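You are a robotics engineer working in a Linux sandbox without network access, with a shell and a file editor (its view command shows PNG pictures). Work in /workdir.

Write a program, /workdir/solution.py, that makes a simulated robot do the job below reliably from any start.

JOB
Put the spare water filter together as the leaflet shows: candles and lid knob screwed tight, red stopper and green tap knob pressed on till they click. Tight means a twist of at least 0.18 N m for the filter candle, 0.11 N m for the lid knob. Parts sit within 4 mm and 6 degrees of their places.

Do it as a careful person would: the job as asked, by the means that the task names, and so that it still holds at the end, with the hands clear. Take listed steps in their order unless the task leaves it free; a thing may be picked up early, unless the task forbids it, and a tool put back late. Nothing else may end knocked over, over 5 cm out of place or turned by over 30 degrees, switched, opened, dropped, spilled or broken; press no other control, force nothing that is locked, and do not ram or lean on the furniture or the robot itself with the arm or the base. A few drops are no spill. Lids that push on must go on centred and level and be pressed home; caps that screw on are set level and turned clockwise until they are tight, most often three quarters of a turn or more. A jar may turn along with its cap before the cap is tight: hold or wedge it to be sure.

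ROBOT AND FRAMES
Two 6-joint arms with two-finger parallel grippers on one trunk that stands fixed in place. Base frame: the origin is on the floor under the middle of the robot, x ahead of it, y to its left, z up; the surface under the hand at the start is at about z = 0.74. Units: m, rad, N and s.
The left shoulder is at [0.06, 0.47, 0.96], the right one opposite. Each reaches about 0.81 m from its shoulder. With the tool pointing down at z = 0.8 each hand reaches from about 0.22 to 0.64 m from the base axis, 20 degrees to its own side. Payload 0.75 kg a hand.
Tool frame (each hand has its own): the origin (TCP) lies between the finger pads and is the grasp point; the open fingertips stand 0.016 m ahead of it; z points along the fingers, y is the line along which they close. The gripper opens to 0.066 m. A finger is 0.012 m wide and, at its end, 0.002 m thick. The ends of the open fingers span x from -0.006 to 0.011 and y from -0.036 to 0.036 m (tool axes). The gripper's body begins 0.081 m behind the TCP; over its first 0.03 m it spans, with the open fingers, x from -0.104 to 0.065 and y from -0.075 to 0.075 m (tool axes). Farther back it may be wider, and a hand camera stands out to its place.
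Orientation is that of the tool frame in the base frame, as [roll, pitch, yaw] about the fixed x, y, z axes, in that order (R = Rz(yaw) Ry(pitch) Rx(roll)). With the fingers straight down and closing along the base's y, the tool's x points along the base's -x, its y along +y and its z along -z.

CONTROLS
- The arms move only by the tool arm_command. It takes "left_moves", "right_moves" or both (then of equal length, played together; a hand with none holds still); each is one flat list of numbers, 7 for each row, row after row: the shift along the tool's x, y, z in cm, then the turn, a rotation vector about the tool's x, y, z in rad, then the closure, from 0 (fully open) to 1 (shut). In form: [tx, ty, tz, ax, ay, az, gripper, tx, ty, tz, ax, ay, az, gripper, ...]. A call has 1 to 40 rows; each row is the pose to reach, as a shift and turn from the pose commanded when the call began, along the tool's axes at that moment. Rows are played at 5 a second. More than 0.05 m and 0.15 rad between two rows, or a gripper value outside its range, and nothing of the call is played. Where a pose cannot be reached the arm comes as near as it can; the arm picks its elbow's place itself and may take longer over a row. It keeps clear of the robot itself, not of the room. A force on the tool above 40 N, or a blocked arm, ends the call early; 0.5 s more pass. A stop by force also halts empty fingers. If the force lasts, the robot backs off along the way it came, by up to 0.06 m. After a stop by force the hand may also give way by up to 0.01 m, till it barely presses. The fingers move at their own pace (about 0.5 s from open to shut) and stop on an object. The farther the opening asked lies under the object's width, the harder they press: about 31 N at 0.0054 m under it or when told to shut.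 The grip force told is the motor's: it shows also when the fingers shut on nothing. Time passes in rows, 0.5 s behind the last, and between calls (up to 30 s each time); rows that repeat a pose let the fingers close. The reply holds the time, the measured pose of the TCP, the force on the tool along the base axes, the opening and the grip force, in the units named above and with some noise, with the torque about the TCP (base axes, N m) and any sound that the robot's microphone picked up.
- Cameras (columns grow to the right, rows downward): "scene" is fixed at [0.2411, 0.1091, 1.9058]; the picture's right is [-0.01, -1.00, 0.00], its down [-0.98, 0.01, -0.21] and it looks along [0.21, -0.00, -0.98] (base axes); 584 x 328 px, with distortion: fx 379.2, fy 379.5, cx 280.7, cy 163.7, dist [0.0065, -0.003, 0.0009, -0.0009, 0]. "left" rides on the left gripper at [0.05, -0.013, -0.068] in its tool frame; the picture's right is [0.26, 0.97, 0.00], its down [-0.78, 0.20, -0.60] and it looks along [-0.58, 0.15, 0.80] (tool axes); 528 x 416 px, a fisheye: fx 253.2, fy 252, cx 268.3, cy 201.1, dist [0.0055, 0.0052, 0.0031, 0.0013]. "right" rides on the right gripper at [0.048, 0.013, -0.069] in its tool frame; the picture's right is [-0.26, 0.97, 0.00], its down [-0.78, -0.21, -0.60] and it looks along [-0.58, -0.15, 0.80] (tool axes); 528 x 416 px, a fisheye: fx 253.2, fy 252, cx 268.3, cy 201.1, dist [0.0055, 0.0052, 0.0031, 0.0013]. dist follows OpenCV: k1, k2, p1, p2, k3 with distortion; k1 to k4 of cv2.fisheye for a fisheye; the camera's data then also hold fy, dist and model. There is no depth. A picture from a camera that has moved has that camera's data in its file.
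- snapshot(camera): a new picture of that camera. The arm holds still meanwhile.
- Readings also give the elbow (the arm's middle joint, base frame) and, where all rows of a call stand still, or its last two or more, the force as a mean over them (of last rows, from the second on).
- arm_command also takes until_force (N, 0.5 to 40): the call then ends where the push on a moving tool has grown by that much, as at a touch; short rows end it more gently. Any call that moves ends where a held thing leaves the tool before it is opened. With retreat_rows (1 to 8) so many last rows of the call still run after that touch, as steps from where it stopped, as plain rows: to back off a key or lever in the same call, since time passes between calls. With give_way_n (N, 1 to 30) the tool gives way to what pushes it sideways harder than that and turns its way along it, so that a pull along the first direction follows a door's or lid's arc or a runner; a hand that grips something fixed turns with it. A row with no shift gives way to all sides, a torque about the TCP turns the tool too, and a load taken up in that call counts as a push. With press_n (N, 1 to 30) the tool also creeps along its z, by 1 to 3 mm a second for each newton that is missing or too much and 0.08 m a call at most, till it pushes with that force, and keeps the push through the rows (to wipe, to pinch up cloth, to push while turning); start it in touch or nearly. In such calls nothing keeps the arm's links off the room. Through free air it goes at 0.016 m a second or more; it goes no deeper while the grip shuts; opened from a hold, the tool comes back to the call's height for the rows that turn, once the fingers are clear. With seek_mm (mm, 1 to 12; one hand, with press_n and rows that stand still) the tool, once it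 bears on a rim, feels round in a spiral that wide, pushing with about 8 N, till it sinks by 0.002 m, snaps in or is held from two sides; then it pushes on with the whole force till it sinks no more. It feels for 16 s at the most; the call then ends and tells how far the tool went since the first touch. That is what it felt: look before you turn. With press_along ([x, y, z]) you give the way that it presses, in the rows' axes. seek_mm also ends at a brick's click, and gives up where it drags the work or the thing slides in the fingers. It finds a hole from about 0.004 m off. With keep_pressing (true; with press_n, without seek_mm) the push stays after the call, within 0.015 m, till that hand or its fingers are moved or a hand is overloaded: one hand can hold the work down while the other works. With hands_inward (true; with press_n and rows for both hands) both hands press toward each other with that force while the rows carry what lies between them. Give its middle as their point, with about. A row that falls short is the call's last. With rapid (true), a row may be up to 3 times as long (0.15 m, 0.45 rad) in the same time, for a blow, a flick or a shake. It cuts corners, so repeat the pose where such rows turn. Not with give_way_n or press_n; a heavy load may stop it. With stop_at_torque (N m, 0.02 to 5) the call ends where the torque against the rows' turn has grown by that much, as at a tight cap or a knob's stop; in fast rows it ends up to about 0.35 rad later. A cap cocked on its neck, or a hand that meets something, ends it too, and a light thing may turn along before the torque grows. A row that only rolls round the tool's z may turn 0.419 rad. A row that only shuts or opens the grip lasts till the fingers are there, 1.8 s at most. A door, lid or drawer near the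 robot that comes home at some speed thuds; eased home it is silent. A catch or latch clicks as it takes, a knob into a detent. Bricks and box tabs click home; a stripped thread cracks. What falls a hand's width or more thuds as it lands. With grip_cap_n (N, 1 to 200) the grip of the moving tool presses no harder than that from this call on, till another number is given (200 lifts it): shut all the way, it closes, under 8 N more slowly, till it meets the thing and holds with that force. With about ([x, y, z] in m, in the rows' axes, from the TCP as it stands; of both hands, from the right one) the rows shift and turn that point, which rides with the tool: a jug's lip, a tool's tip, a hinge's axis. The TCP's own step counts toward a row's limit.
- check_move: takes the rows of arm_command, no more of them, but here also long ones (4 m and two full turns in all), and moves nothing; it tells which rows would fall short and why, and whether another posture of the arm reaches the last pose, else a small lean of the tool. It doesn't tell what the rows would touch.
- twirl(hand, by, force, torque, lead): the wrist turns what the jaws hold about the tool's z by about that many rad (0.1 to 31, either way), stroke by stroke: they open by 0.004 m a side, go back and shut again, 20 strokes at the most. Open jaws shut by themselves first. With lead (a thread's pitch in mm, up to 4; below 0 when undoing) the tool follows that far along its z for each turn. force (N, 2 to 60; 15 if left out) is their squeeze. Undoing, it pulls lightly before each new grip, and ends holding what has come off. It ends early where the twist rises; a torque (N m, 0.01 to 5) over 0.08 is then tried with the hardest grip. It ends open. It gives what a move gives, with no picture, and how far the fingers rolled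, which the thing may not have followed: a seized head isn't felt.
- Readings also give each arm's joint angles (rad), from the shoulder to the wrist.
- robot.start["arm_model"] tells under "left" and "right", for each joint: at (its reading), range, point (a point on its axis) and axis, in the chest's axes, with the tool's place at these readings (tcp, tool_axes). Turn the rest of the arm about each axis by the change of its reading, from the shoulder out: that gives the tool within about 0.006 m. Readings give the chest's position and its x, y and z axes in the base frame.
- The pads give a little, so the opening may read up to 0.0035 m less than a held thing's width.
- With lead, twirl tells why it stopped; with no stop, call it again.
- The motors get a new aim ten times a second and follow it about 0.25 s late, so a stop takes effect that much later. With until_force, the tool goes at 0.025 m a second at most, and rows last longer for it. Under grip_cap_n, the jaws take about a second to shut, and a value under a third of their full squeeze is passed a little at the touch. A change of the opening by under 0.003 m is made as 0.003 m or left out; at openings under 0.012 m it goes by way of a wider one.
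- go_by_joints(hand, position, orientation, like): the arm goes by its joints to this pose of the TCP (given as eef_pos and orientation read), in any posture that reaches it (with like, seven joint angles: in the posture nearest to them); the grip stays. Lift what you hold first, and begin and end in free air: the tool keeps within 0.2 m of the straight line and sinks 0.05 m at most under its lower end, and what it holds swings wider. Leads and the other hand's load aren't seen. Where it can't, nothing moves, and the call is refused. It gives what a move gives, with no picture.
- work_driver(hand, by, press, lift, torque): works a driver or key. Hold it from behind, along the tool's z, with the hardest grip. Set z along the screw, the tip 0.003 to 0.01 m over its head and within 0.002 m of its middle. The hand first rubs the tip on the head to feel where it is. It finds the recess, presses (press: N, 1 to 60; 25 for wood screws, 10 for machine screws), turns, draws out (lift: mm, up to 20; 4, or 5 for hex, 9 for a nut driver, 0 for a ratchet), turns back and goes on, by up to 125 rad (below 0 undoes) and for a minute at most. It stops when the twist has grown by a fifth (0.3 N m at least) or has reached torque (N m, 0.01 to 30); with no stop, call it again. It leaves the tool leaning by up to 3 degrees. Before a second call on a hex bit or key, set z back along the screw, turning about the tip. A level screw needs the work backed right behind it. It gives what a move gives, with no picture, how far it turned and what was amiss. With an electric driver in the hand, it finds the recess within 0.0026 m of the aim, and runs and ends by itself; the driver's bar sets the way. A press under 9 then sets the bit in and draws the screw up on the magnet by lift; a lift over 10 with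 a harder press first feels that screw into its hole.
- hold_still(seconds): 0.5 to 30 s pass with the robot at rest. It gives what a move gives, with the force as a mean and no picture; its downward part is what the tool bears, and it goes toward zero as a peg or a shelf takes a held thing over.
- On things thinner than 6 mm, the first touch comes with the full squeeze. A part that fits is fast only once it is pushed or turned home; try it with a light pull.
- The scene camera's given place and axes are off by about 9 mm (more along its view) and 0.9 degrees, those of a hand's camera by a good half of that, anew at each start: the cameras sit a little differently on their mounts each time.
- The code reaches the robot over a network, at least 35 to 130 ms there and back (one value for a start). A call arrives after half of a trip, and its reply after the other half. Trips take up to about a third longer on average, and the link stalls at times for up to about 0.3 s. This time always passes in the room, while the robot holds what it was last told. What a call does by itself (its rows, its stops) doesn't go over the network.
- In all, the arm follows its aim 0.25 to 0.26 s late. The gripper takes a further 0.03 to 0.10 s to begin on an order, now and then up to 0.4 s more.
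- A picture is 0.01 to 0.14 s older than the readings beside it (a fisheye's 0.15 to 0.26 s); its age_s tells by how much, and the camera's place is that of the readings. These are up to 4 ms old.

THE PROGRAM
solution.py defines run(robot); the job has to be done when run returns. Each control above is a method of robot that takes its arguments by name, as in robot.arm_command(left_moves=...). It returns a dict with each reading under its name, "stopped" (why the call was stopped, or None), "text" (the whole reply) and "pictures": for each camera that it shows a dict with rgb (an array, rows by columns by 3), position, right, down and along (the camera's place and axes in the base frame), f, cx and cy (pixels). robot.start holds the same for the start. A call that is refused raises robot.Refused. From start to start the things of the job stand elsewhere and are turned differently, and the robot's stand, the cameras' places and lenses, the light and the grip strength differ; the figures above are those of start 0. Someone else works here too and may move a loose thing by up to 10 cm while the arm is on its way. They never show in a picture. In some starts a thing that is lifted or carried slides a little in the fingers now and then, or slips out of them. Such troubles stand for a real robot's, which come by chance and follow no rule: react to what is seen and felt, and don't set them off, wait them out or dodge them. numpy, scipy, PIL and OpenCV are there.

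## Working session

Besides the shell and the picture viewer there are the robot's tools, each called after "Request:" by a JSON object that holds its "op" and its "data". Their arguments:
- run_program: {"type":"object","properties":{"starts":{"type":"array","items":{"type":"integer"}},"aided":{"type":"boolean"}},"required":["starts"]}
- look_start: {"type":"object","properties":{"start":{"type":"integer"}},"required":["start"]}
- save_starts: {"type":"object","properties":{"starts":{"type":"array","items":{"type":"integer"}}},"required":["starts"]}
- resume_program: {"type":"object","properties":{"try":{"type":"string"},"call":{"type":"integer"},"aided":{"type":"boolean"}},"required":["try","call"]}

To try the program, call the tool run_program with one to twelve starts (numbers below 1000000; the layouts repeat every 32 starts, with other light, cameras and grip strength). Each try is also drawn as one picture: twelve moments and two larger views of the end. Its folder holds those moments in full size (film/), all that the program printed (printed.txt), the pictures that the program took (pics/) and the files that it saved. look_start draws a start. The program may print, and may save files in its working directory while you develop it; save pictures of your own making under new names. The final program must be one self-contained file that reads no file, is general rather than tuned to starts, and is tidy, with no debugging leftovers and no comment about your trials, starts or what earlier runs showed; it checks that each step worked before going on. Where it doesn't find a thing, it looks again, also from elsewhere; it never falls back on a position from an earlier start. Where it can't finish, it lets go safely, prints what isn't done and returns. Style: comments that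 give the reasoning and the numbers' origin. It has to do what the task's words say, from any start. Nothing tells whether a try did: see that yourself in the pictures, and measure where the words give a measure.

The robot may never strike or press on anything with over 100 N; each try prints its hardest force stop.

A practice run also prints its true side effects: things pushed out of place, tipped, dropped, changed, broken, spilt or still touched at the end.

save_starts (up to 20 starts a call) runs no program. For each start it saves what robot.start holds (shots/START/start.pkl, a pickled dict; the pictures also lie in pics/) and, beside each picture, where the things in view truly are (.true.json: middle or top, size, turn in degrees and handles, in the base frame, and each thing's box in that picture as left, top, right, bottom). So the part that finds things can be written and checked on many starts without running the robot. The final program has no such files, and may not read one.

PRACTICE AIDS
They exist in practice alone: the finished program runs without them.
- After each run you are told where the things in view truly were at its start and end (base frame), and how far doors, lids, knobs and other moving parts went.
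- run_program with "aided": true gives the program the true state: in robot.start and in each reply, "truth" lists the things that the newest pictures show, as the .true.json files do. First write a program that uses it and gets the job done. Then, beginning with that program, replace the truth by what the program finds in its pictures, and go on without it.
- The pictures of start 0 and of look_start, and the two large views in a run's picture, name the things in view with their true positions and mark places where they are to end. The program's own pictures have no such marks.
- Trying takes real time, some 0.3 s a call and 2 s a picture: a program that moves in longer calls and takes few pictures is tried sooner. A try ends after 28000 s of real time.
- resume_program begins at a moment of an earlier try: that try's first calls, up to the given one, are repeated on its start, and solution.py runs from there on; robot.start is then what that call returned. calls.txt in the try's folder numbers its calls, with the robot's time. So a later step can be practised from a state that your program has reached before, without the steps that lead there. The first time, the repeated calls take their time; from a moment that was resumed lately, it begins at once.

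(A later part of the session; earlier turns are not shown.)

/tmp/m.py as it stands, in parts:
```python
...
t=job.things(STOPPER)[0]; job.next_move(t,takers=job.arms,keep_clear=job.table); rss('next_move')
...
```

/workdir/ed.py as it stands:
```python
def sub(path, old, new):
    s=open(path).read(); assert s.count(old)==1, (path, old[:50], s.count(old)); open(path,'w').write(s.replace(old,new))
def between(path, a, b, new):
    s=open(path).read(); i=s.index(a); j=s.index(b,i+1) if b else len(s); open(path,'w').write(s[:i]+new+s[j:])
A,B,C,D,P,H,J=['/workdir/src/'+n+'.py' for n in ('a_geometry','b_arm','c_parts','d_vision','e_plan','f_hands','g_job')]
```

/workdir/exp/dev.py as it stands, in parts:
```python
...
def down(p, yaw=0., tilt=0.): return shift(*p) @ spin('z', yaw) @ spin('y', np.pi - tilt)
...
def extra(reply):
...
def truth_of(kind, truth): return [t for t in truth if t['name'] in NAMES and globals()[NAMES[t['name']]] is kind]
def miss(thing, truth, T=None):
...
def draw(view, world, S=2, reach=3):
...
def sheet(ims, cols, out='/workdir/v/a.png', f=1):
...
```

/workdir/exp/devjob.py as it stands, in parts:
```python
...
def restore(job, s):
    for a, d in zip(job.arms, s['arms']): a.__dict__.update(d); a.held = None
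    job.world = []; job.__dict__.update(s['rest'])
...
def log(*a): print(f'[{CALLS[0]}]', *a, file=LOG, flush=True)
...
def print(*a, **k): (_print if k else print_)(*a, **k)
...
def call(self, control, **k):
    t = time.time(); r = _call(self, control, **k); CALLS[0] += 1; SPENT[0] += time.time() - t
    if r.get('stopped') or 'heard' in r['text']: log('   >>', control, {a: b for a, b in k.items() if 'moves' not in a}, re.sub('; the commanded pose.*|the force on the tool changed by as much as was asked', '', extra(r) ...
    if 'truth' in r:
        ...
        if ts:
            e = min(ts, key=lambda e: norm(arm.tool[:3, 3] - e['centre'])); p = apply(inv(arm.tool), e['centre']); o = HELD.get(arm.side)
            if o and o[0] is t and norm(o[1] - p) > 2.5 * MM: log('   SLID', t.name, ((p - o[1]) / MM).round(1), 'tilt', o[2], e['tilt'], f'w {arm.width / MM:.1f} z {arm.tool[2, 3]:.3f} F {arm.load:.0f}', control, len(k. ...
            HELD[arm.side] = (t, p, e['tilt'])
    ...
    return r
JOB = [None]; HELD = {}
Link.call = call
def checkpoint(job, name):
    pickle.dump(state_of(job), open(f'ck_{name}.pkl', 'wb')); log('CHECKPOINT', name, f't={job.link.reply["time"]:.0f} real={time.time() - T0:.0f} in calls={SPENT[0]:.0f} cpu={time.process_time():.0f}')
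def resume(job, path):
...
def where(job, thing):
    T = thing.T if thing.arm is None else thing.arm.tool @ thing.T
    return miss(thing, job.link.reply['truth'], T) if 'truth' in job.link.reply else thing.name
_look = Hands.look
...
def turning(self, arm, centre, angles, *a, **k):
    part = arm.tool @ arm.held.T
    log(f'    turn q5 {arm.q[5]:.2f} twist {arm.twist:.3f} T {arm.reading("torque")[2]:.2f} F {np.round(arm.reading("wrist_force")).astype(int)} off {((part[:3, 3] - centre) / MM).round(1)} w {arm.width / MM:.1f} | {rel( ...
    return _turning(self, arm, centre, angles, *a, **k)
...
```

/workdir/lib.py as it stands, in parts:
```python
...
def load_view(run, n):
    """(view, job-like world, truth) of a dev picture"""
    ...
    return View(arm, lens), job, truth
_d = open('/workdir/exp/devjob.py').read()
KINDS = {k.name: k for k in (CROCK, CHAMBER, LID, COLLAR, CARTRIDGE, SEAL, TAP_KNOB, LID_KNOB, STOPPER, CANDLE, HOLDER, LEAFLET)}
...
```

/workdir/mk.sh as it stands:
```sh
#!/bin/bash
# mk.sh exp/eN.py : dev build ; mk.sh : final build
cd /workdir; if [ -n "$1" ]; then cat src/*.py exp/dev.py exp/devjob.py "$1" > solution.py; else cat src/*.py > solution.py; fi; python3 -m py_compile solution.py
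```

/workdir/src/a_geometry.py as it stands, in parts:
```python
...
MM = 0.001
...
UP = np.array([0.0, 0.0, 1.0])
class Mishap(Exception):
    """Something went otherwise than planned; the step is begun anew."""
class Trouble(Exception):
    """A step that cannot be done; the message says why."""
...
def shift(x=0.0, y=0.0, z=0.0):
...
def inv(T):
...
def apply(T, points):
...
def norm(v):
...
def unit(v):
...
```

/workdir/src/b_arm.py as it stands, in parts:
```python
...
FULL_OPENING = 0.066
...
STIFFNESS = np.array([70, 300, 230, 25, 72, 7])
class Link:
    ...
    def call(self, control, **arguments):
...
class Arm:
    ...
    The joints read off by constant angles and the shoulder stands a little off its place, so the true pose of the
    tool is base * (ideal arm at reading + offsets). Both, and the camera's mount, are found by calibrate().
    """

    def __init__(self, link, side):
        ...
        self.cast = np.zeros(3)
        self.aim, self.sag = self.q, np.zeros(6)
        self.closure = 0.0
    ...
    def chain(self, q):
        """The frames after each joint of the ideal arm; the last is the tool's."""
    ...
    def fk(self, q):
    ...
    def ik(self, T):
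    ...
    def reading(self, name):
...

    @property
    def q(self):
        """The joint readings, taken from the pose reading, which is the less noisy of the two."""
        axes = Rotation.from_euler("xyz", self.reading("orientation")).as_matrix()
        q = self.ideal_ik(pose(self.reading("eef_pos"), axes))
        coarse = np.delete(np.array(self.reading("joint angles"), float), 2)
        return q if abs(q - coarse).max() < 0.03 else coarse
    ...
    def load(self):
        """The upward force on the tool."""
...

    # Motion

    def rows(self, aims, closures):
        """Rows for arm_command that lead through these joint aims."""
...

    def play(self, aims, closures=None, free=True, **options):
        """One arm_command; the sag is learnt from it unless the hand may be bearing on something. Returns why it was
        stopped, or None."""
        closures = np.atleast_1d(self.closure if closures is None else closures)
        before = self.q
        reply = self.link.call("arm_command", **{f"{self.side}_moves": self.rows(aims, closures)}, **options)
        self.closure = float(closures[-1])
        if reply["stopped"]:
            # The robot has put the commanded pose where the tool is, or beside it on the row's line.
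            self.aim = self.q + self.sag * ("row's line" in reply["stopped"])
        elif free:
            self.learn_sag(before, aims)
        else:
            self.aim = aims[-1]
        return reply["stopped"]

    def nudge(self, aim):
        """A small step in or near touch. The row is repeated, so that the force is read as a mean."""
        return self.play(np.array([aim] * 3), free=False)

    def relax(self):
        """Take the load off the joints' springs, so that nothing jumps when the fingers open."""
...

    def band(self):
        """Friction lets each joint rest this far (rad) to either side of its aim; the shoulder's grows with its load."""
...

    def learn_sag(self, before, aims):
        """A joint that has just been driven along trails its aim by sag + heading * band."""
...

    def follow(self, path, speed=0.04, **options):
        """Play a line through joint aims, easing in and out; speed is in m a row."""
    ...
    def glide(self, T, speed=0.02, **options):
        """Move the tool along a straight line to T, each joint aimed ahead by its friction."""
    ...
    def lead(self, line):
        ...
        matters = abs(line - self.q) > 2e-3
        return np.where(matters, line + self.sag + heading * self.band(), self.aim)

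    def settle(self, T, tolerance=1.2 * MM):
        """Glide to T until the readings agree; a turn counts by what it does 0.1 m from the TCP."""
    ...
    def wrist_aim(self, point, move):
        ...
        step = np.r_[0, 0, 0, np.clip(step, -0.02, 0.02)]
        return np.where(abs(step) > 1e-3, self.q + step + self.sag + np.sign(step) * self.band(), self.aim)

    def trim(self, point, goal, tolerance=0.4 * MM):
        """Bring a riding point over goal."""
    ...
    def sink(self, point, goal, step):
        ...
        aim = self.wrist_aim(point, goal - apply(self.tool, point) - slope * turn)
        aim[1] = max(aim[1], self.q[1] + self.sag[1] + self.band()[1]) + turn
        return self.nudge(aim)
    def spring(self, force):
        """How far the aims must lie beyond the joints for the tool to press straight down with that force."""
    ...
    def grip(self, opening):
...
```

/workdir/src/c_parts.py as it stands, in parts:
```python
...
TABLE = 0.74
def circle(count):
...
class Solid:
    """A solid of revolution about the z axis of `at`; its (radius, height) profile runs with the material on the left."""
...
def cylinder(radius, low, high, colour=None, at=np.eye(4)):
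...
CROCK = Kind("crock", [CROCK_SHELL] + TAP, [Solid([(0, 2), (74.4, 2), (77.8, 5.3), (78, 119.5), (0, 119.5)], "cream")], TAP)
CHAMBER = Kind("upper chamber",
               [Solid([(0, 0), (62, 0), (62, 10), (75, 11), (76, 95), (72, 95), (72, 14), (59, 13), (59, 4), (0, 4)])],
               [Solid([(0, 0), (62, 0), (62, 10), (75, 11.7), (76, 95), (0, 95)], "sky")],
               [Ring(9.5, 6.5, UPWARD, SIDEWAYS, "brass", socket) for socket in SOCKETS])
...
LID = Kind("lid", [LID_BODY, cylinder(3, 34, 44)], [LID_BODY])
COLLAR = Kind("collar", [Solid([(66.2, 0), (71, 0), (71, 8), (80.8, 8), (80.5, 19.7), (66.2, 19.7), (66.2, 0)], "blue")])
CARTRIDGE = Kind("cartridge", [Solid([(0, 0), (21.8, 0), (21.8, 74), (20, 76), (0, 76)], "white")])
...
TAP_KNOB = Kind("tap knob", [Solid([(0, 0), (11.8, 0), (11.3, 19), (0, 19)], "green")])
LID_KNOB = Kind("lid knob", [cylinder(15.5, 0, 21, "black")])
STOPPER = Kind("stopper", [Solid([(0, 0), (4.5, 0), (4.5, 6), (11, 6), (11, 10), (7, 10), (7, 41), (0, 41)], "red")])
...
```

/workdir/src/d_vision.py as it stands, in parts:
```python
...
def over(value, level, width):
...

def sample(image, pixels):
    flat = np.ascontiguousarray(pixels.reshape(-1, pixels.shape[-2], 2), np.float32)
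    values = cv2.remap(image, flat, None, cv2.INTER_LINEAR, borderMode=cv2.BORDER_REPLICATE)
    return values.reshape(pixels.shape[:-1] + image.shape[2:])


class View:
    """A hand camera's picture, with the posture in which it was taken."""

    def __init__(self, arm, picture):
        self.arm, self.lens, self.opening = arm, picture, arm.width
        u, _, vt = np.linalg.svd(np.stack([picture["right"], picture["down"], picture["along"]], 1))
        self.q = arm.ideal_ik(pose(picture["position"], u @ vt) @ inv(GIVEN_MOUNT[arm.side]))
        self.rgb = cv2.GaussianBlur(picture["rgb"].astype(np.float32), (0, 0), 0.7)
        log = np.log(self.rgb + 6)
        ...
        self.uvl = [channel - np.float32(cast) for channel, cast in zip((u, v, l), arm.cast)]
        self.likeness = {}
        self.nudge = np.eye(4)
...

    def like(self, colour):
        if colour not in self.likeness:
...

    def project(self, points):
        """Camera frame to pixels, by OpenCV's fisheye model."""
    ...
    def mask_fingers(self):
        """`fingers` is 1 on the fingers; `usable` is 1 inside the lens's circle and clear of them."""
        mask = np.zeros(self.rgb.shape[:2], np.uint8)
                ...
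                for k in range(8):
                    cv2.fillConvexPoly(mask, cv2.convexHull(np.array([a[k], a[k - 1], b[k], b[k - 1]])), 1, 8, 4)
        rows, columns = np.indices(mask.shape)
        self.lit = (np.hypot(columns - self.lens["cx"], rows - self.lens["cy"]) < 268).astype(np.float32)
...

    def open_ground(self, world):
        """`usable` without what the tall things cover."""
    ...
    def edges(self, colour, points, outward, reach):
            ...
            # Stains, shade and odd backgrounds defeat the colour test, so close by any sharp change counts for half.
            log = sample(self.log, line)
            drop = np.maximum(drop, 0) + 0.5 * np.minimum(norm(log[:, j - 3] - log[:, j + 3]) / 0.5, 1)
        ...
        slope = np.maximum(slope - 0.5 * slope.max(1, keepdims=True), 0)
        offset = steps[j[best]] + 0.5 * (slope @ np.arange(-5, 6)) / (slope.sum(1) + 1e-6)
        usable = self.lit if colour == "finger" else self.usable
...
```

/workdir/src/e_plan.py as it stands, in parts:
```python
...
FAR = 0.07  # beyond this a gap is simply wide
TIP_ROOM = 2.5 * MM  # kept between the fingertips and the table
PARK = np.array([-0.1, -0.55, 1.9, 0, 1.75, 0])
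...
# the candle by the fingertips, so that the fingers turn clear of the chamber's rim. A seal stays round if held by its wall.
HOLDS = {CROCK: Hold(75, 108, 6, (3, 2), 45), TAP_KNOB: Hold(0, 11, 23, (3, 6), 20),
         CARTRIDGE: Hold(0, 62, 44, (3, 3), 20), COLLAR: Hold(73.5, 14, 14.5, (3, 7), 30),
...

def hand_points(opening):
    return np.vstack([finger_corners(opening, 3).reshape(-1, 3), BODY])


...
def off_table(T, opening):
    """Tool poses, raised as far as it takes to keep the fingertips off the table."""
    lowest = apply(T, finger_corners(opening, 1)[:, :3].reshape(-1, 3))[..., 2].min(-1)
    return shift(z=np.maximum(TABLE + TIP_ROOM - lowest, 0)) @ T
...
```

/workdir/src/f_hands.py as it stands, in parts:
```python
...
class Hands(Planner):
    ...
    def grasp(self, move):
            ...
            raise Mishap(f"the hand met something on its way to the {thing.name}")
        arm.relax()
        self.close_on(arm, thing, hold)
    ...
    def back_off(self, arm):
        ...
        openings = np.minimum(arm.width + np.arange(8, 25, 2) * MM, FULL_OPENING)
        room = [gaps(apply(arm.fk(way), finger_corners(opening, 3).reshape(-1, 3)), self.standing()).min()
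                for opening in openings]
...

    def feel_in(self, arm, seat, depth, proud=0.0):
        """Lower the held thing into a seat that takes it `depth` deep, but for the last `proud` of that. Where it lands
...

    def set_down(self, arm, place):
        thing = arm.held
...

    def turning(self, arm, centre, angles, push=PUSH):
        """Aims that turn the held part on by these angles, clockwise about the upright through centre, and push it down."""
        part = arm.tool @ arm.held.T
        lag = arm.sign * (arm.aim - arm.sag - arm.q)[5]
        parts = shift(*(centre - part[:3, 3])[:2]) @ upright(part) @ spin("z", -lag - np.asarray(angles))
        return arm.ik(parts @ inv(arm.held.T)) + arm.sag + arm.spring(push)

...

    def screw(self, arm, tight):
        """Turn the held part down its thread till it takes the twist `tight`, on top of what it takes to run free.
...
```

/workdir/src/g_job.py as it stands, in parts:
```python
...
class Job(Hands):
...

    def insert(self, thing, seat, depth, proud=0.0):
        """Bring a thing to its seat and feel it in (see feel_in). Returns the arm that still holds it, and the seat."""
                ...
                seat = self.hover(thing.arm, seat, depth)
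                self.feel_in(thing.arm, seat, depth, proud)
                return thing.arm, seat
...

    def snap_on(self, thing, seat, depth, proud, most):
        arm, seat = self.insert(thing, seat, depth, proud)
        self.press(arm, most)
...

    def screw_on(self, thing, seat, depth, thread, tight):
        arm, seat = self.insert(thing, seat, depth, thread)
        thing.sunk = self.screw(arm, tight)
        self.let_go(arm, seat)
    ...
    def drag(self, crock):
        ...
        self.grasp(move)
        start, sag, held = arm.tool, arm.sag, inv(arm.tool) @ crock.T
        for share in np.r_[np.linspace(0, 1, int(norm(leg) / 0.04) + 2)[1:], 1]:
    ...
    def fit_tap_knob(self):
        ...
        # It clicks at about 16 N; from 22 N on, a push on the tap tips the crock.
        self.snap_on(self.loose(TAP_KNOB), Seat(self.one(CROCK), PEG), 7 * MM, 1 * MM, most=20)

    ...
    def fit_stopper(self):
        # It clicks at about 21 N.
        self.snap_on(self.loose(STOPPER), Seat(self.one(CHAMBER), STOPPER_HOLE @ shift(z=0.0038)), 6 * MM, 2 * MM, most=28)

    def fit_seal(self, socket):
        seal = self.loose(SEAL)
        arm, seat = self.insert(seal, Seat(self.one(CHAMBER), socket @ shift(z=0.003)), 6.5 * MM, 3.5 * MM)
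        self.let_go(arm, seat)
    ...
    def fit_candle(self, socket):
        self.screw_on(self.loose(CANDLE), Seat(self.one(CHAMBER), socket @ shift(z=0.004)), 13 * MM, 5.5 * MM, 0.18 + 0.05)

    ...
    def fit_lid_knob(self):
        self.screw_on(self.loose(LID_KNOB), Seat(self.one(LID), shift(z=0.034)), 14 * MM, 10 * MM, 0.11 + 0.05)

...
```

Request:
{"op": "resume_program", "data": {"try": "023_start22", "call": 196, "aided": true}}

```text
start 22: the program ran to its end; ended at 509 s after 47 calls; force stops 0; side effects: none; picture: runs/026_start22/film.png
truly, at the start (base frame, m): filter crock middle [0.525, 0.044, 0.8], turned -107.0 degrees; mineral cartridge middle [0.511, 0.518, 0.778], turned -25.0 degrees; filter collar middle [0.595, 0.331, 0.75], turned 89.0 degrees; upper chamber middle [0.704, -0.18, 0.787], turned 60.0 degrees; filter lid middle [0.379, 0.33, 0.762], turned 100.0 degrees; candle seal middle [0.487, -0.154, 0.745], turned -99.0 degrees; candle seal middle [0.475, -0.371, 0.745], turned -135.0 degrees; tap knob middle [0.316, -0.155, 0.75], turned -86.0 degrees; blanking stopper middle [0.342, -0.398, 0.749], turned -155.0 degrees; lid knob middle [0.64, 0.492, 0.751], turned 38.0 degrees; filter candle middle [0.298, -0.3, 0.757], turned 0.0 degrees; filter candle middle [0.526, -0.269, 0.757], turned -49.0 degrees; candle holder middle [0.37, -0.285, 0.748], turned -90.0 degrees
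truly, at the end (base frame, m): filter crock middle [0.298, -0.067, 0.8], turned -108.0 degrees; mineral cartridge middle [0.511, 0.518, 0.778], turned -25.0 degrees; filter collar middle [0.595, 0.331, 0.75], turned 89.0 degrees; upper chamber middle [0.704, -0.18, 0.787], turned 60.0 degrees; filter lid middle [0.379, 0.33, 0.762], turned 100.0 degrees; candle seal middle [0.487, -0.154, 0.745], turned -99.0 degrees; candle seal middle [0.475, -0.371, 0.745], turned -135.0 degrees; tap knob middle [0.455, -0.247, 0.75], turned -87.0 degrees; blanking stopper middle [0.342, -0.398, 0.749], turned -155.0 degrees; lid knob middle [0.554, -0.169, 0.751], turned -57.0 degrees; filter candle middle [0.298, -0.3, 0.757], turned 0.0 degrees; filter candle middle [0.526, -0.269, 0.757], turned -49.0 degrees; candle holder middle [0.37, -0.285, 0.748], turned -90.0 degrees; water filter leaflet middle [0.825, 0.264, 0.873], turned -94.0 degrees
```

```bash
cd /workdir && cat runs/026_start22/log.txt | cut -c1-400
```

```text
[0]  drag_leg left [-0.2019 -0.1177  0.    ]
[1]  aim-q [ 58. -31.  13.   2.  11.  -2.] [13.4, -5.4, -0.1] [0.09, 0.27, -0.25] 
[2]  aim-q [ 66. -17. -13.  13.  20. -32.] [8.6, -0.6, 0.5] [-0.36, -0.08, 0.09] 
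[3]  aim-q [ 58.  18. -32.  15.  15. -29.] [2.7, 6.3, 1.8] [0.22, 0.21, 0.01] 
[4]  aim-q [100.  25. -46.  28.  24. -32.] [8.8, 6.5, 4.3] [-0.05, -0.1, 0.08] 
[5]  aim-q [ 74.  53. -99.  24.  54. -27.] [9.4, -1.3, 1.3] [-0.3, -0.11, -0.02] 
[6]  aim-q [  50.   76. -139.   19.   57.  -31.] [2.2, 10.4, 0.3] [-0.23, -0.08, 0.07] 
[7]  aim-q [  18.   80. -145.   14.   54.  -60.] [-0.4, 8.6, 5.0] [0.4, 0.17, 0.38] 
[8] relax aim-q [ -3.  37. -92.   3.  54.   5.] [4.4, -12.2, 0.3] [0.08, 0.1, -0.41] 
[10] up aim-q [  -3.   34. -116.    9.   49.  -28.] [-0.7, -1.6, -2.3] [-0.1, -0.06, -0.04] 
[11] mm aim-q [  22.   36. -108.   -2.   90.   -1.] [2.8, -1.5, 0.0] [-0.03, -0.1, 0.03] 
[13] mm aim-q [ 14.  35. -84.  16.  37.  -8.] [-3.0, 1.8, -0.8] [-0.02, 0.0, 0.0] 
[15] mm aim-q [  22.   37. -100.   -1.   74.    1.] [2.8, -0.9, -0.1] [0.08, 0.02, -0.01] 
[16] mm aim-q [ 43.  10. -62. -25.  20.  52.] [3.0, -0.8, 0.6] [0.03, 0.06, -0.08] 
[17] mm aim-q [ 27.  43. -99.   3.  63.  -3.] [-3.5, 1.9, -0.9] [-0.06, -0.05, 0.0] 
[19] mm aim-q [ 20.  30. -78.   6.  36.  -6.] [-0.6, 0.0, 0.7] [0.03, 0.05, -0.02] 
[21] mm aim-q [ 22.  30. -87.   0.  65.  -5.] [2.4, -1.5, 0.9] [0.08, 0.08, 0.01] 
[22] mm aim-q [ 43.   2. -49. -18.  10.  41.] [3.3, 0.2, -0.5] [-0.02, 0.1, -0.04] 
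[23] mc aim-q [ 31.  26. -77. -10.  40.   3.] [-2.4, 1.8, -0.4] [-0.06, -0.09, -0.01] 
[25] mc aim-q [ 31.  24. -72.  -9.  37.  11.] [-1.2, 0.8, -0.2] [-0.02, -0.07, 0.05] 
[27] mc aim-q [ 32.  24. -71. -11.  37.   4.] [-0.1, 0.3, 0.8] [0.03, 0.09, 0.02] 
[28] mc aim-q [ 40.  -5. -41. -19.   9.  38.] [2.6, -0.7, -0.6] [0.03, 0.07, -0.03] 
[29] mc aim-q [ 34.  24. -71.  -9.  36.   9.] [-2.9, 1.5, -0.6] [-0.04, -0.07, 0.02] 
[31] mc aim-q [ 32.  17. -64.  -9.  35.  15.] [-0.7, 0.7, -0.8] [0.05, 0.08, -0.02] 
[33] mc aim-q [ 31.  16. -64. -11.  39.  15.] [-2.2, 0.8, -1.0] [-0.03, -0.1, -0.01] 
[34] mc aim-q [ 45.  -9. -35. -15.   3.  35.] [2.7, 0.4, 0.4] [0.05, 0.01, -0.01] 
[35] cc aim-q [ 33.  14. -55. -10.  33.   2.] [-2.8, 1.2, -1.6] [-0.09, -0.07, 0.05] 
[37] cc aim-q [ 33.  11. -50.  -9.  28.  19.] [-0.3, -0.3, -0.2] [-0.04, -0.01, 0.02] 
[39] cc aim-q [ 32.   9. -50.  -9.  30.   6.] [-0.7, -0.5, -0.1] [-0.02, -0.08, -0.01] 
[40] cc aim-q [ 40. -13. -35. -18.   8.  39.] [4.0, -0.6, 0.2] [0.01, 0.1, -0.08] 
[41] cc aim-q [ 36.  14. -59. -14.  38.   9.] [-3.2, 2.7, -0.9] [-0.07, -0.04, 0.04] 
[43] cc aim-q [ 31.  10. -53. -11.  31.  10.] [-0.3, 0.9, -0.9] [-0.06, -0.09, 0.01] 
[45] cc aim-q [ 32.   9. -50. -11.  32.   8.] [1.0, -0.7, 0.6] [0.01, 0.1, 0.01] 
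[46] cc aim-q [ 41. -10. -38. -16.   7.  36.] [3.3, -0.7, 1.6] [0.03, 0.09, -0.09] 
[47] .609]
left_wrist_force: [1.1, -0.3, -0.2]
left_torque: [-0.03, 0.0, 0.04]
left_grip_width: 0.066
left_finger_force: 0.0
left_joint angles: [0.019, -0.103, 0.0, 1.936, 0.593, 1.033, -0.829]
left_elbow: [0.0879, 0.469, 1.265]
right_eef_pos: [0.2477, -0.4903, 1.1148]
right_orientation: [3.126, 0.068, 3.03]
right_wrist_force: [-0.8, 0.3, 0.3]
right_torque: [-0.03, -0.01, -0.01]
right_grip_width: 0.0542
right_finger_force: 0.2
right_joint angles: [-0.126, -0.585, 0.0, 1.916, 0.017, 1.744, -0.012]
right_elbow: [-0.055, -0.4549, 1.2427]
left joints allow a turn about the tool's z of: [2.094, -3.84]
chest position: [0.0002, 0.0, 0.9599]
chest axes: [[1.0, 0.0, 0.0], [0.0, 1.0, 0.0], [0.0, 0.0, 1.0]]
```

```bash
cd /workdir && cat > exp/peek.py <<'E'
def run(robot):
    job = Job(robot); s = pickle.load(open('/workdir/runs/023_start22/view_0187.pkl', 'rb'))[3]; restore(job, s)
    crock = job.one(CROCK); move, leg = job.drag_leg(crock, job.site); arm = move.arm
    log('old aim-q', s['arms'][0]['aim'], arm.sag)
    arm.aim = arm.q + arm.sag; arm.closure = 1.0
    start, sag = arm.tool, arm.sag
    def say(s=''):
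        q = arm.q; T = arm.chain(q); J = np.array([np.r_[np.cross(a, T[-1][:3, 3] - F[:3, 3]), a] for F, k, sg in zip(T, (2, 1, 1, 2, 1, 2), (arm.sign, 1, 1, arm.sign, 1, arm.sign)) for a in [sg * F[:3, k]]])
        tau = -J @ np.r_[arm.reading('wrist_force'), arm.reading('torque')]
        log(s, 'aim-q', ((arm.aim - q) * 1e3).round(), 'by force', (tau / STIFFNESS * 1e3).round(), 'tau', tau.round(1), extra(job.link.reply))
    say(); log(robot.check_move(left_moves=[0, 0, 0, 0, 0, 0, 1])['text'][:600])
    for share in np.r_[np.linspace(0, 1, int(norm(leg) / 0.04) + 2)[1:], 1]:
        arm.glide(shift(*leg * share) @ start, 0.01); say()
    arm.sag = sag; arm.follow([arm.q + arm.sag]); say('relax'); arm.grip(0.03); say('open'); arm.glide(shift(z=0.05) @ arm.tool); say('up')
    A = arm.ik(down([0.4, 0.25, 0.98])); A[5] = -1.2
    arm.follow([A]); say('A')
    r = job.link.call('arm_command', left_moves=[0, 0, 1, 0, 0, 0.1, 0.5, 0, 0, 2, 0, 0, 0.2, .5, 0, 0, 4, 0, 0, 0.3, .5], until_force=0.5); log(r['stopped']); log(extra(r))
E
./mk.sh exp/peek.py; grep '>>' runs/023_start22/log.txt | cut -c1-200
```

```text
(no output)
```

Request:
{"op": "resume_program", "data": {"try": "023_start22", "call": 196, "aided": true}}

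```text
start 22: the program ran to its end; ended at 396 s after 13 calls; force stops 0; side effects: none; picture: runs/027_start22/film.png
truly, at the start (base frame, m): filter crock middle [0.525, 0.044, 0.8], turned -107.0 degrees; mineral cartridge middle [0.511, 0.518, 0.778], turned -25.0 degrees; filter collar middle [0.595, 0.331, 0.75], turned 89.0 degrees; upper chamber middle [0.704, -0.18, 0.787], turned 60.0 degrees; filter lid middle [0.379, 0.33, 0.762], turned 100.0 degrees; candle seal middle [0.487, -0.154, 0.745], turned -99.0 degrees; candle seal middle [0.475, -0.371, 0.745], turned -135.0 degrees; tap knob middle [0.316, -0.155, 0.75], turned -86.0 degrees; blanking stopper middle [0.342, -0.398, 0.749], turned -155.0 degrees; lid knob middle [0.64, 0.492, 0.751], turned 38.0 degrees; filter candle middle [0.298, -0.3, 0.757], turned 0.0 degrees; filter candle middle [0.526, -0.269, 0.757], turned -49.0 degrees; candle holder middle [0.37, -0.285, 0.748], turned -90.0 degrees
truly, at the end (base frame, m): filter crock middle [0.314, -0.076, 0.8], turned -106.0 degrees; mineral cartridge middle [0.511, 0.518, 0.778], turned -25.0 degrees; filter collar middle [0.595, 0.331, 0.75], turned 89.0 degrees; upper chamber middle [0.704, -0.18, 0.787], turned 60.0 degrees; filter lid middle [0.379, 0.33, 0.762], turned 100.0 degrees; candle seal middle [0.487, -0.154, 0.745], turned -99.0 degrees; candle seal middle [0.475, -0.371, 0.745], turned -135.0 degrees; tap knob middle [0.455, -0.247, 0.75], turned -87.0 degrees; blanking stopper middle [0.342, -0.398, 0.749], turned -155.0 degrees; lid knob middle [0.554, -0.169, 0.751], turned -57.0 degrees; filter candle middle [0.298, -0.3, 0.757], turned 0.0 degrees; filter candle middle [0.526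, -0.269, 0.757], turned -49.0 degrees; candle holder middle [0.37, -0.285, 0.748], turned -90.0 degrees; water filter leaflet middle [0.825, 0.264, 0.873], turned -94.0 degrees
```

```bash
cd /workdir && cat runs/027_start22/log.txt | cut -c1-400
```

```text
[0]  drag_leg left [-0.2019 -0.1177  0.    ]
[0] old aim-q [ 0.7866  0.8339  0.7869  0.1566  1.138  -0.2828] [ 0.0033 -0.0148  0.0076 -0.0043 -0.0058 -0.0021]
[0]  aim-q [  3. -15.   8.  -4.  -6.  -2.] by force [-4. -1. -4. -1. -7. 36.] tau [-0.3 -0.3 -0.8 -0.  -0.5  0.2] 
[0] every row is in reach
[1]  aim-q [ 55. -35.  21.   6.   2. -15.] by force [56.  4. 14. 30. 33.  6.] tau [3.9 1.3 3.1 0.8 2.4 0. ] 
[2]  aim-q [ 59. -36.  23.  10.  -1. -36.] by force [ 48.   4.   7.  22.  17. -21.] tau [ 3.3  1.1  1.6  0.6  1.2 -0.1] 
[3]  aim-q [ 64. -46.  44.  14. -13. -33.] by force [ 55.   2.   8.  29.  18. -12.] tau [ 3.8  0.7  1.8  0.7  1.3 -0.1] 
[4]  aim-q [ 58. -47.  46.  19. -13. -33.] by force [60.  3.  9. 40. 17.  4.] tau [4.2 0.9 2.  1.  1.2 0. ] 
[5]  aim-q [ 67. -15.  33.  14. -13. -17.] by force [ 55.   0.  -4.  36. -11.   1.] tau [ 3.8  0.  -0.9  0.9 -0.8  0. ] 
[6]  aim-q [ 73. -21.  46.  11. -25. -14.] by force [ 61.   1.  -7.  45. -23.  -0.] tau [ 4.3  0.4 -1.7  1.1 -1.7 -0. ] 
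[7]  aim-q [ 59. -54.  64.  17. -35. -20.] by force [59.  1.  6. 37. 14. -2.] tau [ 4.1  0.2  1.3  0.9  1.  -0. ] 
[8] relax aim-q [  3. -35.  48.  -4. -37. -19.] by force [ -2. -12. -14.  -6. -20.   1.] tau [-0.1 -3.5 -3.2 -0.2 -1.4  0. ] 
[9] open aim-q [  5. -35.  59.  -3. -37. -18.] by force [ -8.  -2.  -5.  -6. -10.  -1.] tau [-0.5 -0.7 -1.2 -0.1 -0.7 -0. ] 
[10] up aim-q [  5. -69.  76.   2. -36. -21.] by force [-12.  -4.  -3.  -8.  -1.   6.] tau [-0.8 -1.2 -0.7 -0.2 -0.1  0. ] 
[11] A aim-q [ -3.  -7. -23. -18.  24. -27.] by force [ 2.  0.  3.  1.  9. -3.] tau [ 0.1  0.   0.8  0.   0.6 -0. ] 
[12]    >> arm_command {'until_force': 0.5} stopped in row 1 (left hand): 
[12] stopped in row 1 (left hand): the force on the tool changed by as much as was asked; the commanded pose now lies on the row's line, as far along as the tool got
[12] stopped in row 1 (left hand): the force on the tool changed by as much as was asked; the commanded pose now lies on the row's line, as far along as the tool got
```

```bash
cd /workdir && python3 exp/show.py c 023_start10:1886 023_start10:1897 023_start22:122 && python3 - <<'E'
exec(open('/workdir/lib.py').read())
ims=[]
for run,n in (('023_start10',1886),('023_start10',1897),('023_start22',122),('023_start22',151)):
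    v,job,tt=load_view(run,n); k=job.one(LID_KNOB); c=v.project(apply(v.seen_from(k),k.kind.middle)).astype(int)
    job.sighted(k,[v],NEARBY,0,0)
    im=draw(v,[k],3)[::-1,::-1]; sl=np.s_[max(0,3*c[1]-190):,max(0,3*c[0]-190):]
    a=(255*(im[sl][:380,:380]/255.)**.55).astype(np.uint8); b=cv2.resize((255*v.like('black')).astype(np.uint8),None,fx=3,fy=3)[sl][:380,:380]
    ims+=[np.vstack([a[::-1,::-1],np.dstack([b]*3)[::-1,::-1]])]
    print([np.round(np.percentile(ch[c[1]-12:c[1]+12,c[0]-8:c[0]+8],[10,50,90]),2) for ch in v.uvl])
sheet(ims,4,f=.8)
E
```

```text
[array([-0.06, -0.03, -0.01]), array([0.05, 0.07, 0.09]), array([3.58, 3.89, 3.98])]
[array([-0.09, -0.05, -0.01]), array([0.02, 0.06, 0.1 ]), array([2.85, 3.1 , 3.49])]
[array([-0.08, -0.04, -0.01]), array([0.02, 0.05, 0.07]), array([3.21, 3.34, 3.67])]
[array([-0.04, -0.02,  0.03]), array([0.04, 0.06, 0.07]), array([3.28, 3.58, 3.74])]
```

View /workdir/v/a.png

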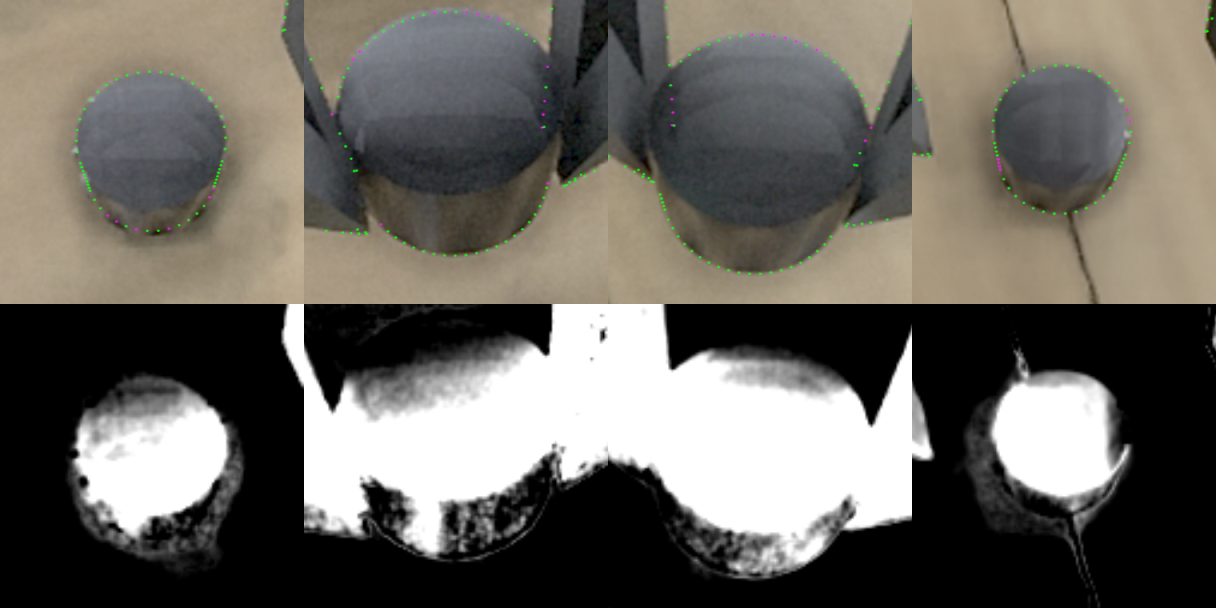

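```bash
cd /workdir && cp -r src src_v3 && cat > /tmp/e.py <<'E'
from ed import *
# ---- memory
between(D,"def sample(","class View",'''def sample(image, pixels):
    """An image's values at these pixels. Images are kept as bytes or words to save memory, and read as 0 to 1."""
    flat = np.ascontiguousarray(pixels.reshape(-1, pixels.shape[-2], 2), np.float32)
    values = cv2.remap(image, flat, None, cv2.INTER_LINEAR, borderMode=cv2.BORDER_REPLICATE)
    return values.reshape(pixels.shape[:-1] + image.shape[2:]) / np.float32(np.iinfo(image.dtype).max)


def log_colour(rgb):
    """The logarithm of colours from 0 to 1, in grey levels; the 6 levels added keep the grain in the dark down."""
    return np.log(255 * rgb + 6)


''')
between(D,"        self.rgb = cv2.GaussianBlur","        self.likeness = {}",'''        self.rgb = cv2.GaussianBlur(picture["rgb"] * np.uint16(257), (0, 0), 0.7)
        u, v, l = self.tones(np.zeros(3))
        wood = (u - v > 0.35) & (l > 3.8) & (u > 0.05) & (u < 0.35)
        if wood.sum() > 15000:
            arm.cast = np.array([np.median(channel[wood]) for channel in (u, v, l)]) - WOOD
        self.cast = arm.cast
''')
between(D,"    def like(self, colour)","    def project",'''    def tones(self, cast):
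        red, green, blue = cv2.split(log_colour(self.rgb / np.float32(65535)))
        return [tone - np.float32(c) for tone, c in zip((red - green, blue - green, (red + green + blue) / 3), cast)]

    def like(self, colour):
        if colour not in self.likeness:
            self.likeness[colour] = (255 * COLOURS[colour](*self.tones(self.cast))).astype(np.uint8)
        return self.likeness[colour]

''')
sub(D,"b[k], b[k - 1]])), 1, 8, 4)","b[k], b[k - 1]])), 255, 8, 4)")
sub(D,'''"""`fingers` is 1 on the fingers; `usable` is 1 inside the lens's circle and clear of them."""''','''"""Masks: `fingers`, `lit` for the inside of the lens's circle, and `usable` for what is lit and clear of the fingers."""''')
between(D,"        rows, columns = np.indices(mask.shape)","    def open_ground",'''        self.lit = cv2.circle(0 * mask, (round(self.lens["cx"]), round(self.lens["cy"])), 267, 255, -1)
        self.lit[:4] = self.lit[-4:] = self.lit[:, :4] = self.lit[:, -4:] = 0
        self.fingers = mask
        self.usable = self.lit & ~cv2.dilate(mask, np.ones((7, 7), np.uint8))

''')
sub(D,"log = sample(self.log, line)","log = log_colour(sample(self.rgb, line))")
sub(D,"(slope.sum(1) + 1e-6)","(slope.sum(1) + 1e-11)")
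sub(D,'''    "hole":''','''    # The lid knob is glossy: its top has a grey sheen and its side mirrors the table.
    "gloss": lambda u, v, l: every(over(u, -0.13, 0.05), np.maximum(over(-l, -4.1, 0.2), COLOURS["finger"](u, v, l - 0.15))),
    "hole":''')
sub(C,'[cylinder(15.5, 0, 21, "black")]','[Solid([(0, 0), (15.7, 0), (15.7, 19.5), (10, 21.3), (0, 22)], "gloss")]')
# ---- fingers reach farther than they show
sub(P,'''def hand_points(opening):
    return np.vstack([finger_corners(opening, 3).reshape(-1, 3), BODY])
''','''def finger_points(opening):
    """Points along the fingers' edges. Touches on the table put the tips 3 mm beyond where the camera sees them end."""
    corners = finger_corners(opening, 3)
    corners[:, 0, :, 2] += 3 * MM
    return corners.reshape(-1, 3)


def hand_points(opening):
    return np.vstack([finger_points(opening), BODY])
''')
sub(P,"apply(T, finger_corners(opening, 1)[:, :3].reshape(-1, 3))","apply(T, finger_points(opening).reshape(2, -1, 3)[:, :28].reshape(-1, 3))")
sub(P,"TIP_ROOM = 2.5 * MM","TIP_ROOM = 1 * MM")
sub(H,"finger_corners(opening, 3).reshape(-1, 3)","finger_points(opening)")
between(P,"HOLDS = {CROCK","def finger_points",'''HOLDS = {CROCK: Hold(75, 108, 6, (3, 4), 45), TAP_KNOB: Hold(0, 11, 23, (3, 8), 20),
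         CARTRIDGE: Hold(0, 62, 44, (3, 5), 20), COLLAR: Hold(73.5, 14, 14.5, (3, 9), 30),
         CHAMBER: Hold(74, 84, 4, (3, 4), 30), STOPPER: Hold(0, 32, 14, (3, 10), 20), SEAL: Hold(14, 8, 9, (4.3, 14.5), 20, 14),
         CANDLE: Hold(0, 66, 34.5, (0, 11)), LID: Hold(0, 28, 22.5, (3, 11), 30), LID_KNOB: Hold(0, 11, 31, (0, 10))}
# Shallow holds with little play, which only serve to bring a thing out of a tight or far spot.
PINCHES = {TAP_KNOB: [Hold(0, 14, 23, (4, 14), play=12)], LID_KNOB: [Hold(0, 15, 31, (4, 14), play=12)],
           CARTRIDGE: [Hold(0, 66, 44, (4, 12), play=12)], SEAL: [Hold(0, 6, 33, (4, 13), play=15)],
           STOPPER: [Hold(0, height, 14, (4, 13), play=10, slant=31, end=end) for height in (18, 27, 36) for end in (0, 180)],
           CANDLE: [Hold(0, height, 35, (4, 12), play=12, slant=46, end=end) for height in (14, 40, 66) for end in (0, 180)]}


''')
# ---- the sag is folded into the aim
sub(B,'''    tool is base * (ideal arm at reading + offsets). Both, and the camera's mount, are found by calibrate().
''','''    tool is base * (ideal arm at reading + offsets). Both, and the camera's mount, are found by adjust().

    Rows are relative to a commanded pose that is never told. `aim` stands for it: the posture in which the joints would
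    come to rest without friction or touch. It is put right after every free move, which also takes up the arm's sag.
''')
sub(B,"self.aim, self.sag = self.q, np.zeros(6)","self.aim = self.q")
between(B,"    def play(","    def band(",'''    def play(self, aims, closures=None, free=True, **options):
        """One arm_command; `free` says that the hand bears on nothing. Returns why it was stopped, or None."""
        closures = np.atleast_1d(self.closure if closures is None else closures)
        before = self.q
        reply = self.link.call("arm_command", **{f"{self.side}_moves": self.rows(aims, closures)}, **options)
        self.closure = float(closures[-1])
        if reply["stopped"]:
            self.aim = self.q  # the robot has put the commanded pose about where the tool is
        else:
            self.aim = self.reckon_aim(before, aims) if free else aims[-1]
        return reply["stopped"]

    def nudge(self, aim, rows=3):
        """A small step in or near touch. The row is repeated, so that the force is read as a mean."""
        return self.play(np.array([aim] * rows), free=False)

    def relax(self):
        """Take the load off the joints' springs, so that nothing jumps when the fingers open."""
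        self.follow([self.q], 0.02, free=False)

''')
between(B,"    def learn_sag(","    def follow(",'''    def reckon_aim(self, rest, aims):
        """The aim after a free move from the posture `rest`: a joint that has just been driven along trails it by the
        whole of its band, any other lies within its band."""
        band, heading = self.band(), np.zeros(6)
        for aim in aims:
            pulled = np.clip(rest, aim - band, aim + band)
            heading = np.where(pulled != rest, np.sign(pulled - rest), heading)
            rest = pulled
        driven = (heading != 0) & (abs(aims[-1] - rest) > 0.9 * band)
        return self.q + np.where(driven, heading * band, np.clip(aims[-1] - self.q, -band, band))

''')
sub(B,"line + self.sag + heading * self.band()","line + heading * self.band()")
sub(B,"self.q + step + self.sag + np.sign(step)","self.q + step + np.sign(step)")
sub(B,"self.q[1] + self.sag[1] + self.band()[1]","self.q[1] + self.band()[1]")
between(B,"    @property\n    def twist(self)","    # Motion",'''    @property
    def twist(self):
        """The torque with which the tool turns something clockwise about its z."""
        return -self.chain(self.q)[-1][:3, 2] @ self.reading("torque")

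''')
between(J,"        start, sag, held = arm.tool","        arm.relax()",'''        start, held = arm.tool, inv(arm.tool) @ crock.T
        # The drag of 10 N makes the waist trail by 3 cm, so each stage is aimed ahead by what the last one trailed.
        for share in np.r_[np.linspace(0, 1, int(norm(leg) / 0.04) + 2)[1:], 1]:
            if arm.follow([arm.ik(shift(*leg * share) @ start) + arm.aim - arm.q], 0.01, free=False):
                break
''')
between(H,"    def feel_in","    def set_down",'''    def feel_in(self, arm, seat, depth):
        """Lower the held thing into a seat whose rim would keep it `depth` too high. Where it lands on the rim, it is
        lifted and tried a little to the side; dragging it over the rim would turn it in the fingers.

        The camera tells the thing's height to about 2 mm. So a shallow drop may show only against a try that stayed
        higher, and then the lowest try is made again."""
        thing = arm.held
        pecks, tries = list(PECKS), []
        while pecks and len(tries) < 20:
            offset = pecks.pop(0)
            goal = shift(*offset) @ seat.T
            T = goal @ inv(thing.T)
            arm.settle(shift(z=depth + 4 * MM) @ T)
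            arm.trim(thing.T[:3, 3], goal[:3, 3])
            height = self.lower(arm, shift(z=-5 * MM) @ T, depth + 9 * MM) - 5 * MM
            self.check_hold(arm)
            if height < -4.3 * MM:
                raise Mishap(f"nothing is under the {thing.name}")
            tries.append((height, offset))
            lowest, best = min(tries, key=lambda pair: pair[0])
            inside = np.clip(max(pair[0] for pair in tries) - 2.2 * MM, depth - 3 * MM, depth - MM)
            if height < inside:
                return
            if lowest < inside and len(tries) % 2 == 0:
                pecks.insert(0, best)
            arm.relax()
            arm.glide(shift(z=6 * MM) @ arm.tool)
        raise Mishap(f"the {thing.name} does not go in")

''')
sub(H,"        lag = arm.sign * (arm.aim - arm.sag - arm.q)[5]","        lag = arm.sign * (arm.aim - arm.q)[5]")
sub(H,"+ arm.sag + arm.spring(push)","+ arm.spring(PUSH)")
sub(H,"centre, angles, push=PUSH)","centre, angles)")
between(H,"    def screw(",None,'''    def tighten(self, arm, centre, tight):
        """Go on turning in steps of 0.05 rad till the twist, read at rest, passes `tight`. False if it stays low."""
        twists = []
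        while arm.sign * arm.q[5] < 2.85 and (len(twists) < 4 or max(twists[-2:]) > 0.09):
            arm.nudge(self.turning(arm, centre, 0.05), 5)
            twists.append(arm.twist)
            if twists[-1] > tight:
                return True
        return False

    def screw(self, arm, tight):
        """Turn the held part down its thread till it takes the twist `tight`. Returns how far it was turned.

        It runs free at about 0.03 N m, and at the end the twist rises by 1.2 N m a rad. The robot's stop comes about
        0.15 rad late and does not tell the peak, so it only says when to go on in steps."""
        centre, turned = (arm.tool @ arm.held.T)[:3, 3], 0.0
        while turned < 40:
            arm.nudge(self.turning(arm, centre, 0))
            first = arm.sign * arm.q[5]
            while arm.sign * arm.q[5] < 2.3:
                count = min(14, int((2.55 - arm.sign * arm.q[5]) / 0.11))
                stopped = arm.play(self.turning(arm, centre, 0.11 * np.arange(1, count + 1)), free=False, stop_at_torque=0.14)
                self.check_hold(arm)
                if (stopped or arm.twist > 0.1) and self.tighten(arm, centre, tight):
                    return turned + arm.sign * arm.q[5] - first
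            turned += arm.sign * arm.q[5] - first
            self.regrip(arm, centre)
        raise Trouble(f"the {arm.held.name} does not get tight")
''')
sub(J,"def insert(self, thing, seat, depth, proud=0.0):","def insert(self, thing, seat, depth):")
sub(J,"self.feel_in(thing.arm, seat, depth, proud)","self.feel_in(thing.arm, seat, depth)")
sub(J,"def snap_on(self, thing, seat, depth, proud, most):\n        arm, seat = self.insert(thing, seat, depth, proud)","def snap_on(self, thing, seat, depth, most):\n        arm, seat = self.insert(thing, seat, depth)")
sub(J,"def screw_on(self, thing, seat, depth, thread, tight):\n        arm, seat = self.insert(thing, seat, depth, thread)\n        thing.sunk = self.screw(arm, tight)","def screw_on(self, thing, seat, depth, tight):\n        arm, seat = self.insert(thing, seat, depth)\n        self.screw(arm, tight)")
sub(J,"7 * MM, 1 * MM, most=20","7 * MM, most=20"); sub(J,"6 * MM, 2 * MM, most=28","6 * MM, most=28"); sub(J,"6.5 * MM, 3.5 * MM)","7.5 * MM)")
sub(J,"13 * MM, 5.5 * MM, 0.18 + 0.05","9 * MM, 0.27"); sub(J,"14 * MM, 10 * MM, 0.11 + 0.05","10 * MM, 0.2")
V='/workdir/exp/devjob.py'
sub(V," T {arm.reading(\"torque\")[2]:.2f}","")
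sub(V,"p = apply(inv(arm.tool), e['centre'])","p = apply(inv(arm.tool), e['centre'] + GAUGE)")
sub(V,"if o and o[0] is t and norm(o[1] - p) > 2.5 * MM:","if o and o[0] is t and norm(o[1] - p) > 3 * MM and arm.closure > 1 - t.hold.width / FULL_OPENING and 'stop_at_torque' not in k:")
sub(V,"JOB = [None]; HELD = {}","JOB = [None]; HELD = {}; GAUGE = np.zeros(3)")
sub(V,"    return miss(thing, job.link.reply['truth'], T) if","    T = shift(*-GAUGE) @ T\n    return miss(thing, job.link.reply['truth'], T) if")
sub(V,"def checkpoint(job, name):\n","""def gauge(job):
    tt = job.link.reply.get('truth', [])
    d = [t.middle - min((e['centre'] for e in truth_of(t.kind, tt)), key=lambda c: norm(t.middle - c)) for t in job.world if t.kind not in (CROCK, LEAFLET) and truth_of(t.kind, tt)]
    if d and not GAUGE.any(): GAUGE[:2] = np.median(d, 0)[:2]; log('GAUGE', GAUGE)
def checkpoint(job, name):
    gauge(job)
""")
sub(V,"if r.get('stopped') or 'heard' in r['text']:","if r.get('stopped') or control == 'arm_command' and extra(r):")
sub(V,"cpu={time.process_time():.0f}'","cpu={time.process_time():.0f} mem={__import__(\"resource\").getrusage(0).ru_maxrss // 1024}'")
sub(V,"for a, d in zip(job.arms, s['arms']): a.__dict__.update(d); a.held = None","for a, d in zip(job.arms, s['arms']): a.__dict__.update(d); a.held = None; a.aim = a.aim - a.__dict__.pop('sag', 0)")
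E
PYTHONPATH=. python3 /tmp/e.py && python3 /tmp/m.py && cat > /tmp/t.py <<'E'
exec(open('/workdir/lib.py').read())
for run,n in (('023_start10',1886),('023_start10',1897),('023_start10',1905),('023_start22',122),('023_start22',129),('023_start22',151),('023_start22',160),('023_start22',169)):
    v,job,tt=load_view(run,n); k=job.one(LID_KNOB)
    if k.arm is None: k.T=shift(z=TABLE-k.T[2,3])@k.T
    job.sighted(k,[v],NEARBY if k.arm is None else IN_HAND,0,0)
    print(n, round(k.score,2), miss(k,tt,k.T if k.arm is None else v.arm.fk(v.q)@k.T))
E
python3 /tmp/t.py
```

```text
bare 10 10
np cv2 42 42
scipy 76 77
lib 94 93
views 153 146
first sight 251 212
del 251 211
site 251 211
way 251 211
next_move 265 211
way_out 267 228
1886 0.42 lid knob 0.9 2.0 -1.0
1897 0.37 lid knob 1.0 2.4 -2.7 tilt 1/1
1905 0.19 lid knob 0.1 3.6 -0.4
122 0.7 lid knob -6.0 11.3 1.0 tilt 1/1
129 0.56 lid knob 0.6 7.0 0.6
151 0.45 lid knob 0.2 6.4 0.4
160 0.7 lid knob -0.2 6.0 1.4 tilt 1/1
169 0.35 lid knob 2.7 8.2 0.8
```

```bash
cd /workdir && cat > /tmp/t.py <<'E'
exec(open('/workdir/lib.py').read())
ims=[]
for run,n in (('023_start10',1886),('023_start10',1897),('023_start10',1905),('023_start22',151),('023_start22',169)):
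    v,job,tt=load_view(run,n); k=job.one(LID_KNOB); c=v.project(apply(v.seen_from(k),k.kind.middle)).astype(int)
    job.sighted(k,[v],NEARBY if k.arm is None else IN_HAND,0,0)
    im=draw(v,[k],3)[::-1,::-1]; sl=np.s_[max(0,3*c[1]-190):,max(0,3*c[0]-190):]
    a=(255*(im[sl][:380,:380]/255.)**.55).astype(np.uint8); b=cv2.resize(v.like('gloss'),None,fx=3,fy=3)[sl][:380,:380]
    ims+=[np.vstack([a[::-1,::-1],np.dstack([b]*3)[::-1,::-1]])]
    P=apply(v.seen_from(k),np.array([[0,0,.022]])); eye=inv(v.seen_from(k))[:3,3]; e=unit(eye*[1,1,0]); s=np.cross(e,UP)
    for name,p in (('far top',-e*.013+UP*.02),('side',e*.0157+UP*.005),('side2',unit(e+s)*.0157+UP*.005),('shadow',e*.019),('table',e*.035)):
        x,y=v.project(apply(v.seen_from(k),p)).round().astype(int); print(n,name,[round(float(t[y-1:y+2,x-1:x+2].mean()),2) for t in v.tones(v.cast)],end='; ')
    print()
sheet(ims,5,f=.66)
E
python3 /tmp/t.py
```

```text
1886 far top [-0.05, 0.05, 4.26]; 1886 side [0.19, -0.34, 3.26]; 1886 side2 [0.16, -0.23, 3.81]; 1886 shadow [0.11, -0.31, 4.1]; 1886 table [0.16, -0.31, 4.53]; 
1897 far top [-0.03, 0.07, 4.39]; 1897 side [0.12, -0.3, 3.08]; 1897 side2 [0.19, -0.31, 3.48]; 1897 shadow [0.15, -0.3, 4.52]; 1897 table [0.18, -0.31, 4.4]; 
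1905 far top [-0.03, 0.05, 4.39]; 1905 side [-0.13, 0.09, 3.61]; 1905 side2 [-0.18, 0.09, 3.91]; 1905 shadow [-0.26, 0.11, 4.53]; 1905 table [-0.26, 0.11, 4.65]; 
151 far top [-0.03, 0.05, 4.09]; 151 side [0.18, -0.38, 3.45]; 151 side2 [0.21, -0.34, 3.22]; 151 shadow [0.16, -0.33, 4.22]; 151 table [0.18, -0.33, 4.54]; 
169 far top [-0.02, 0.04, 4.41]; 169 side [0.11, -0.35, 3.48]; 169 side2 [0.17, -0.31, 3.05]; 169 shadow [0.16, -0.3, 3.86]; 169 table [0.18, -0.34, 4.36]; 
```

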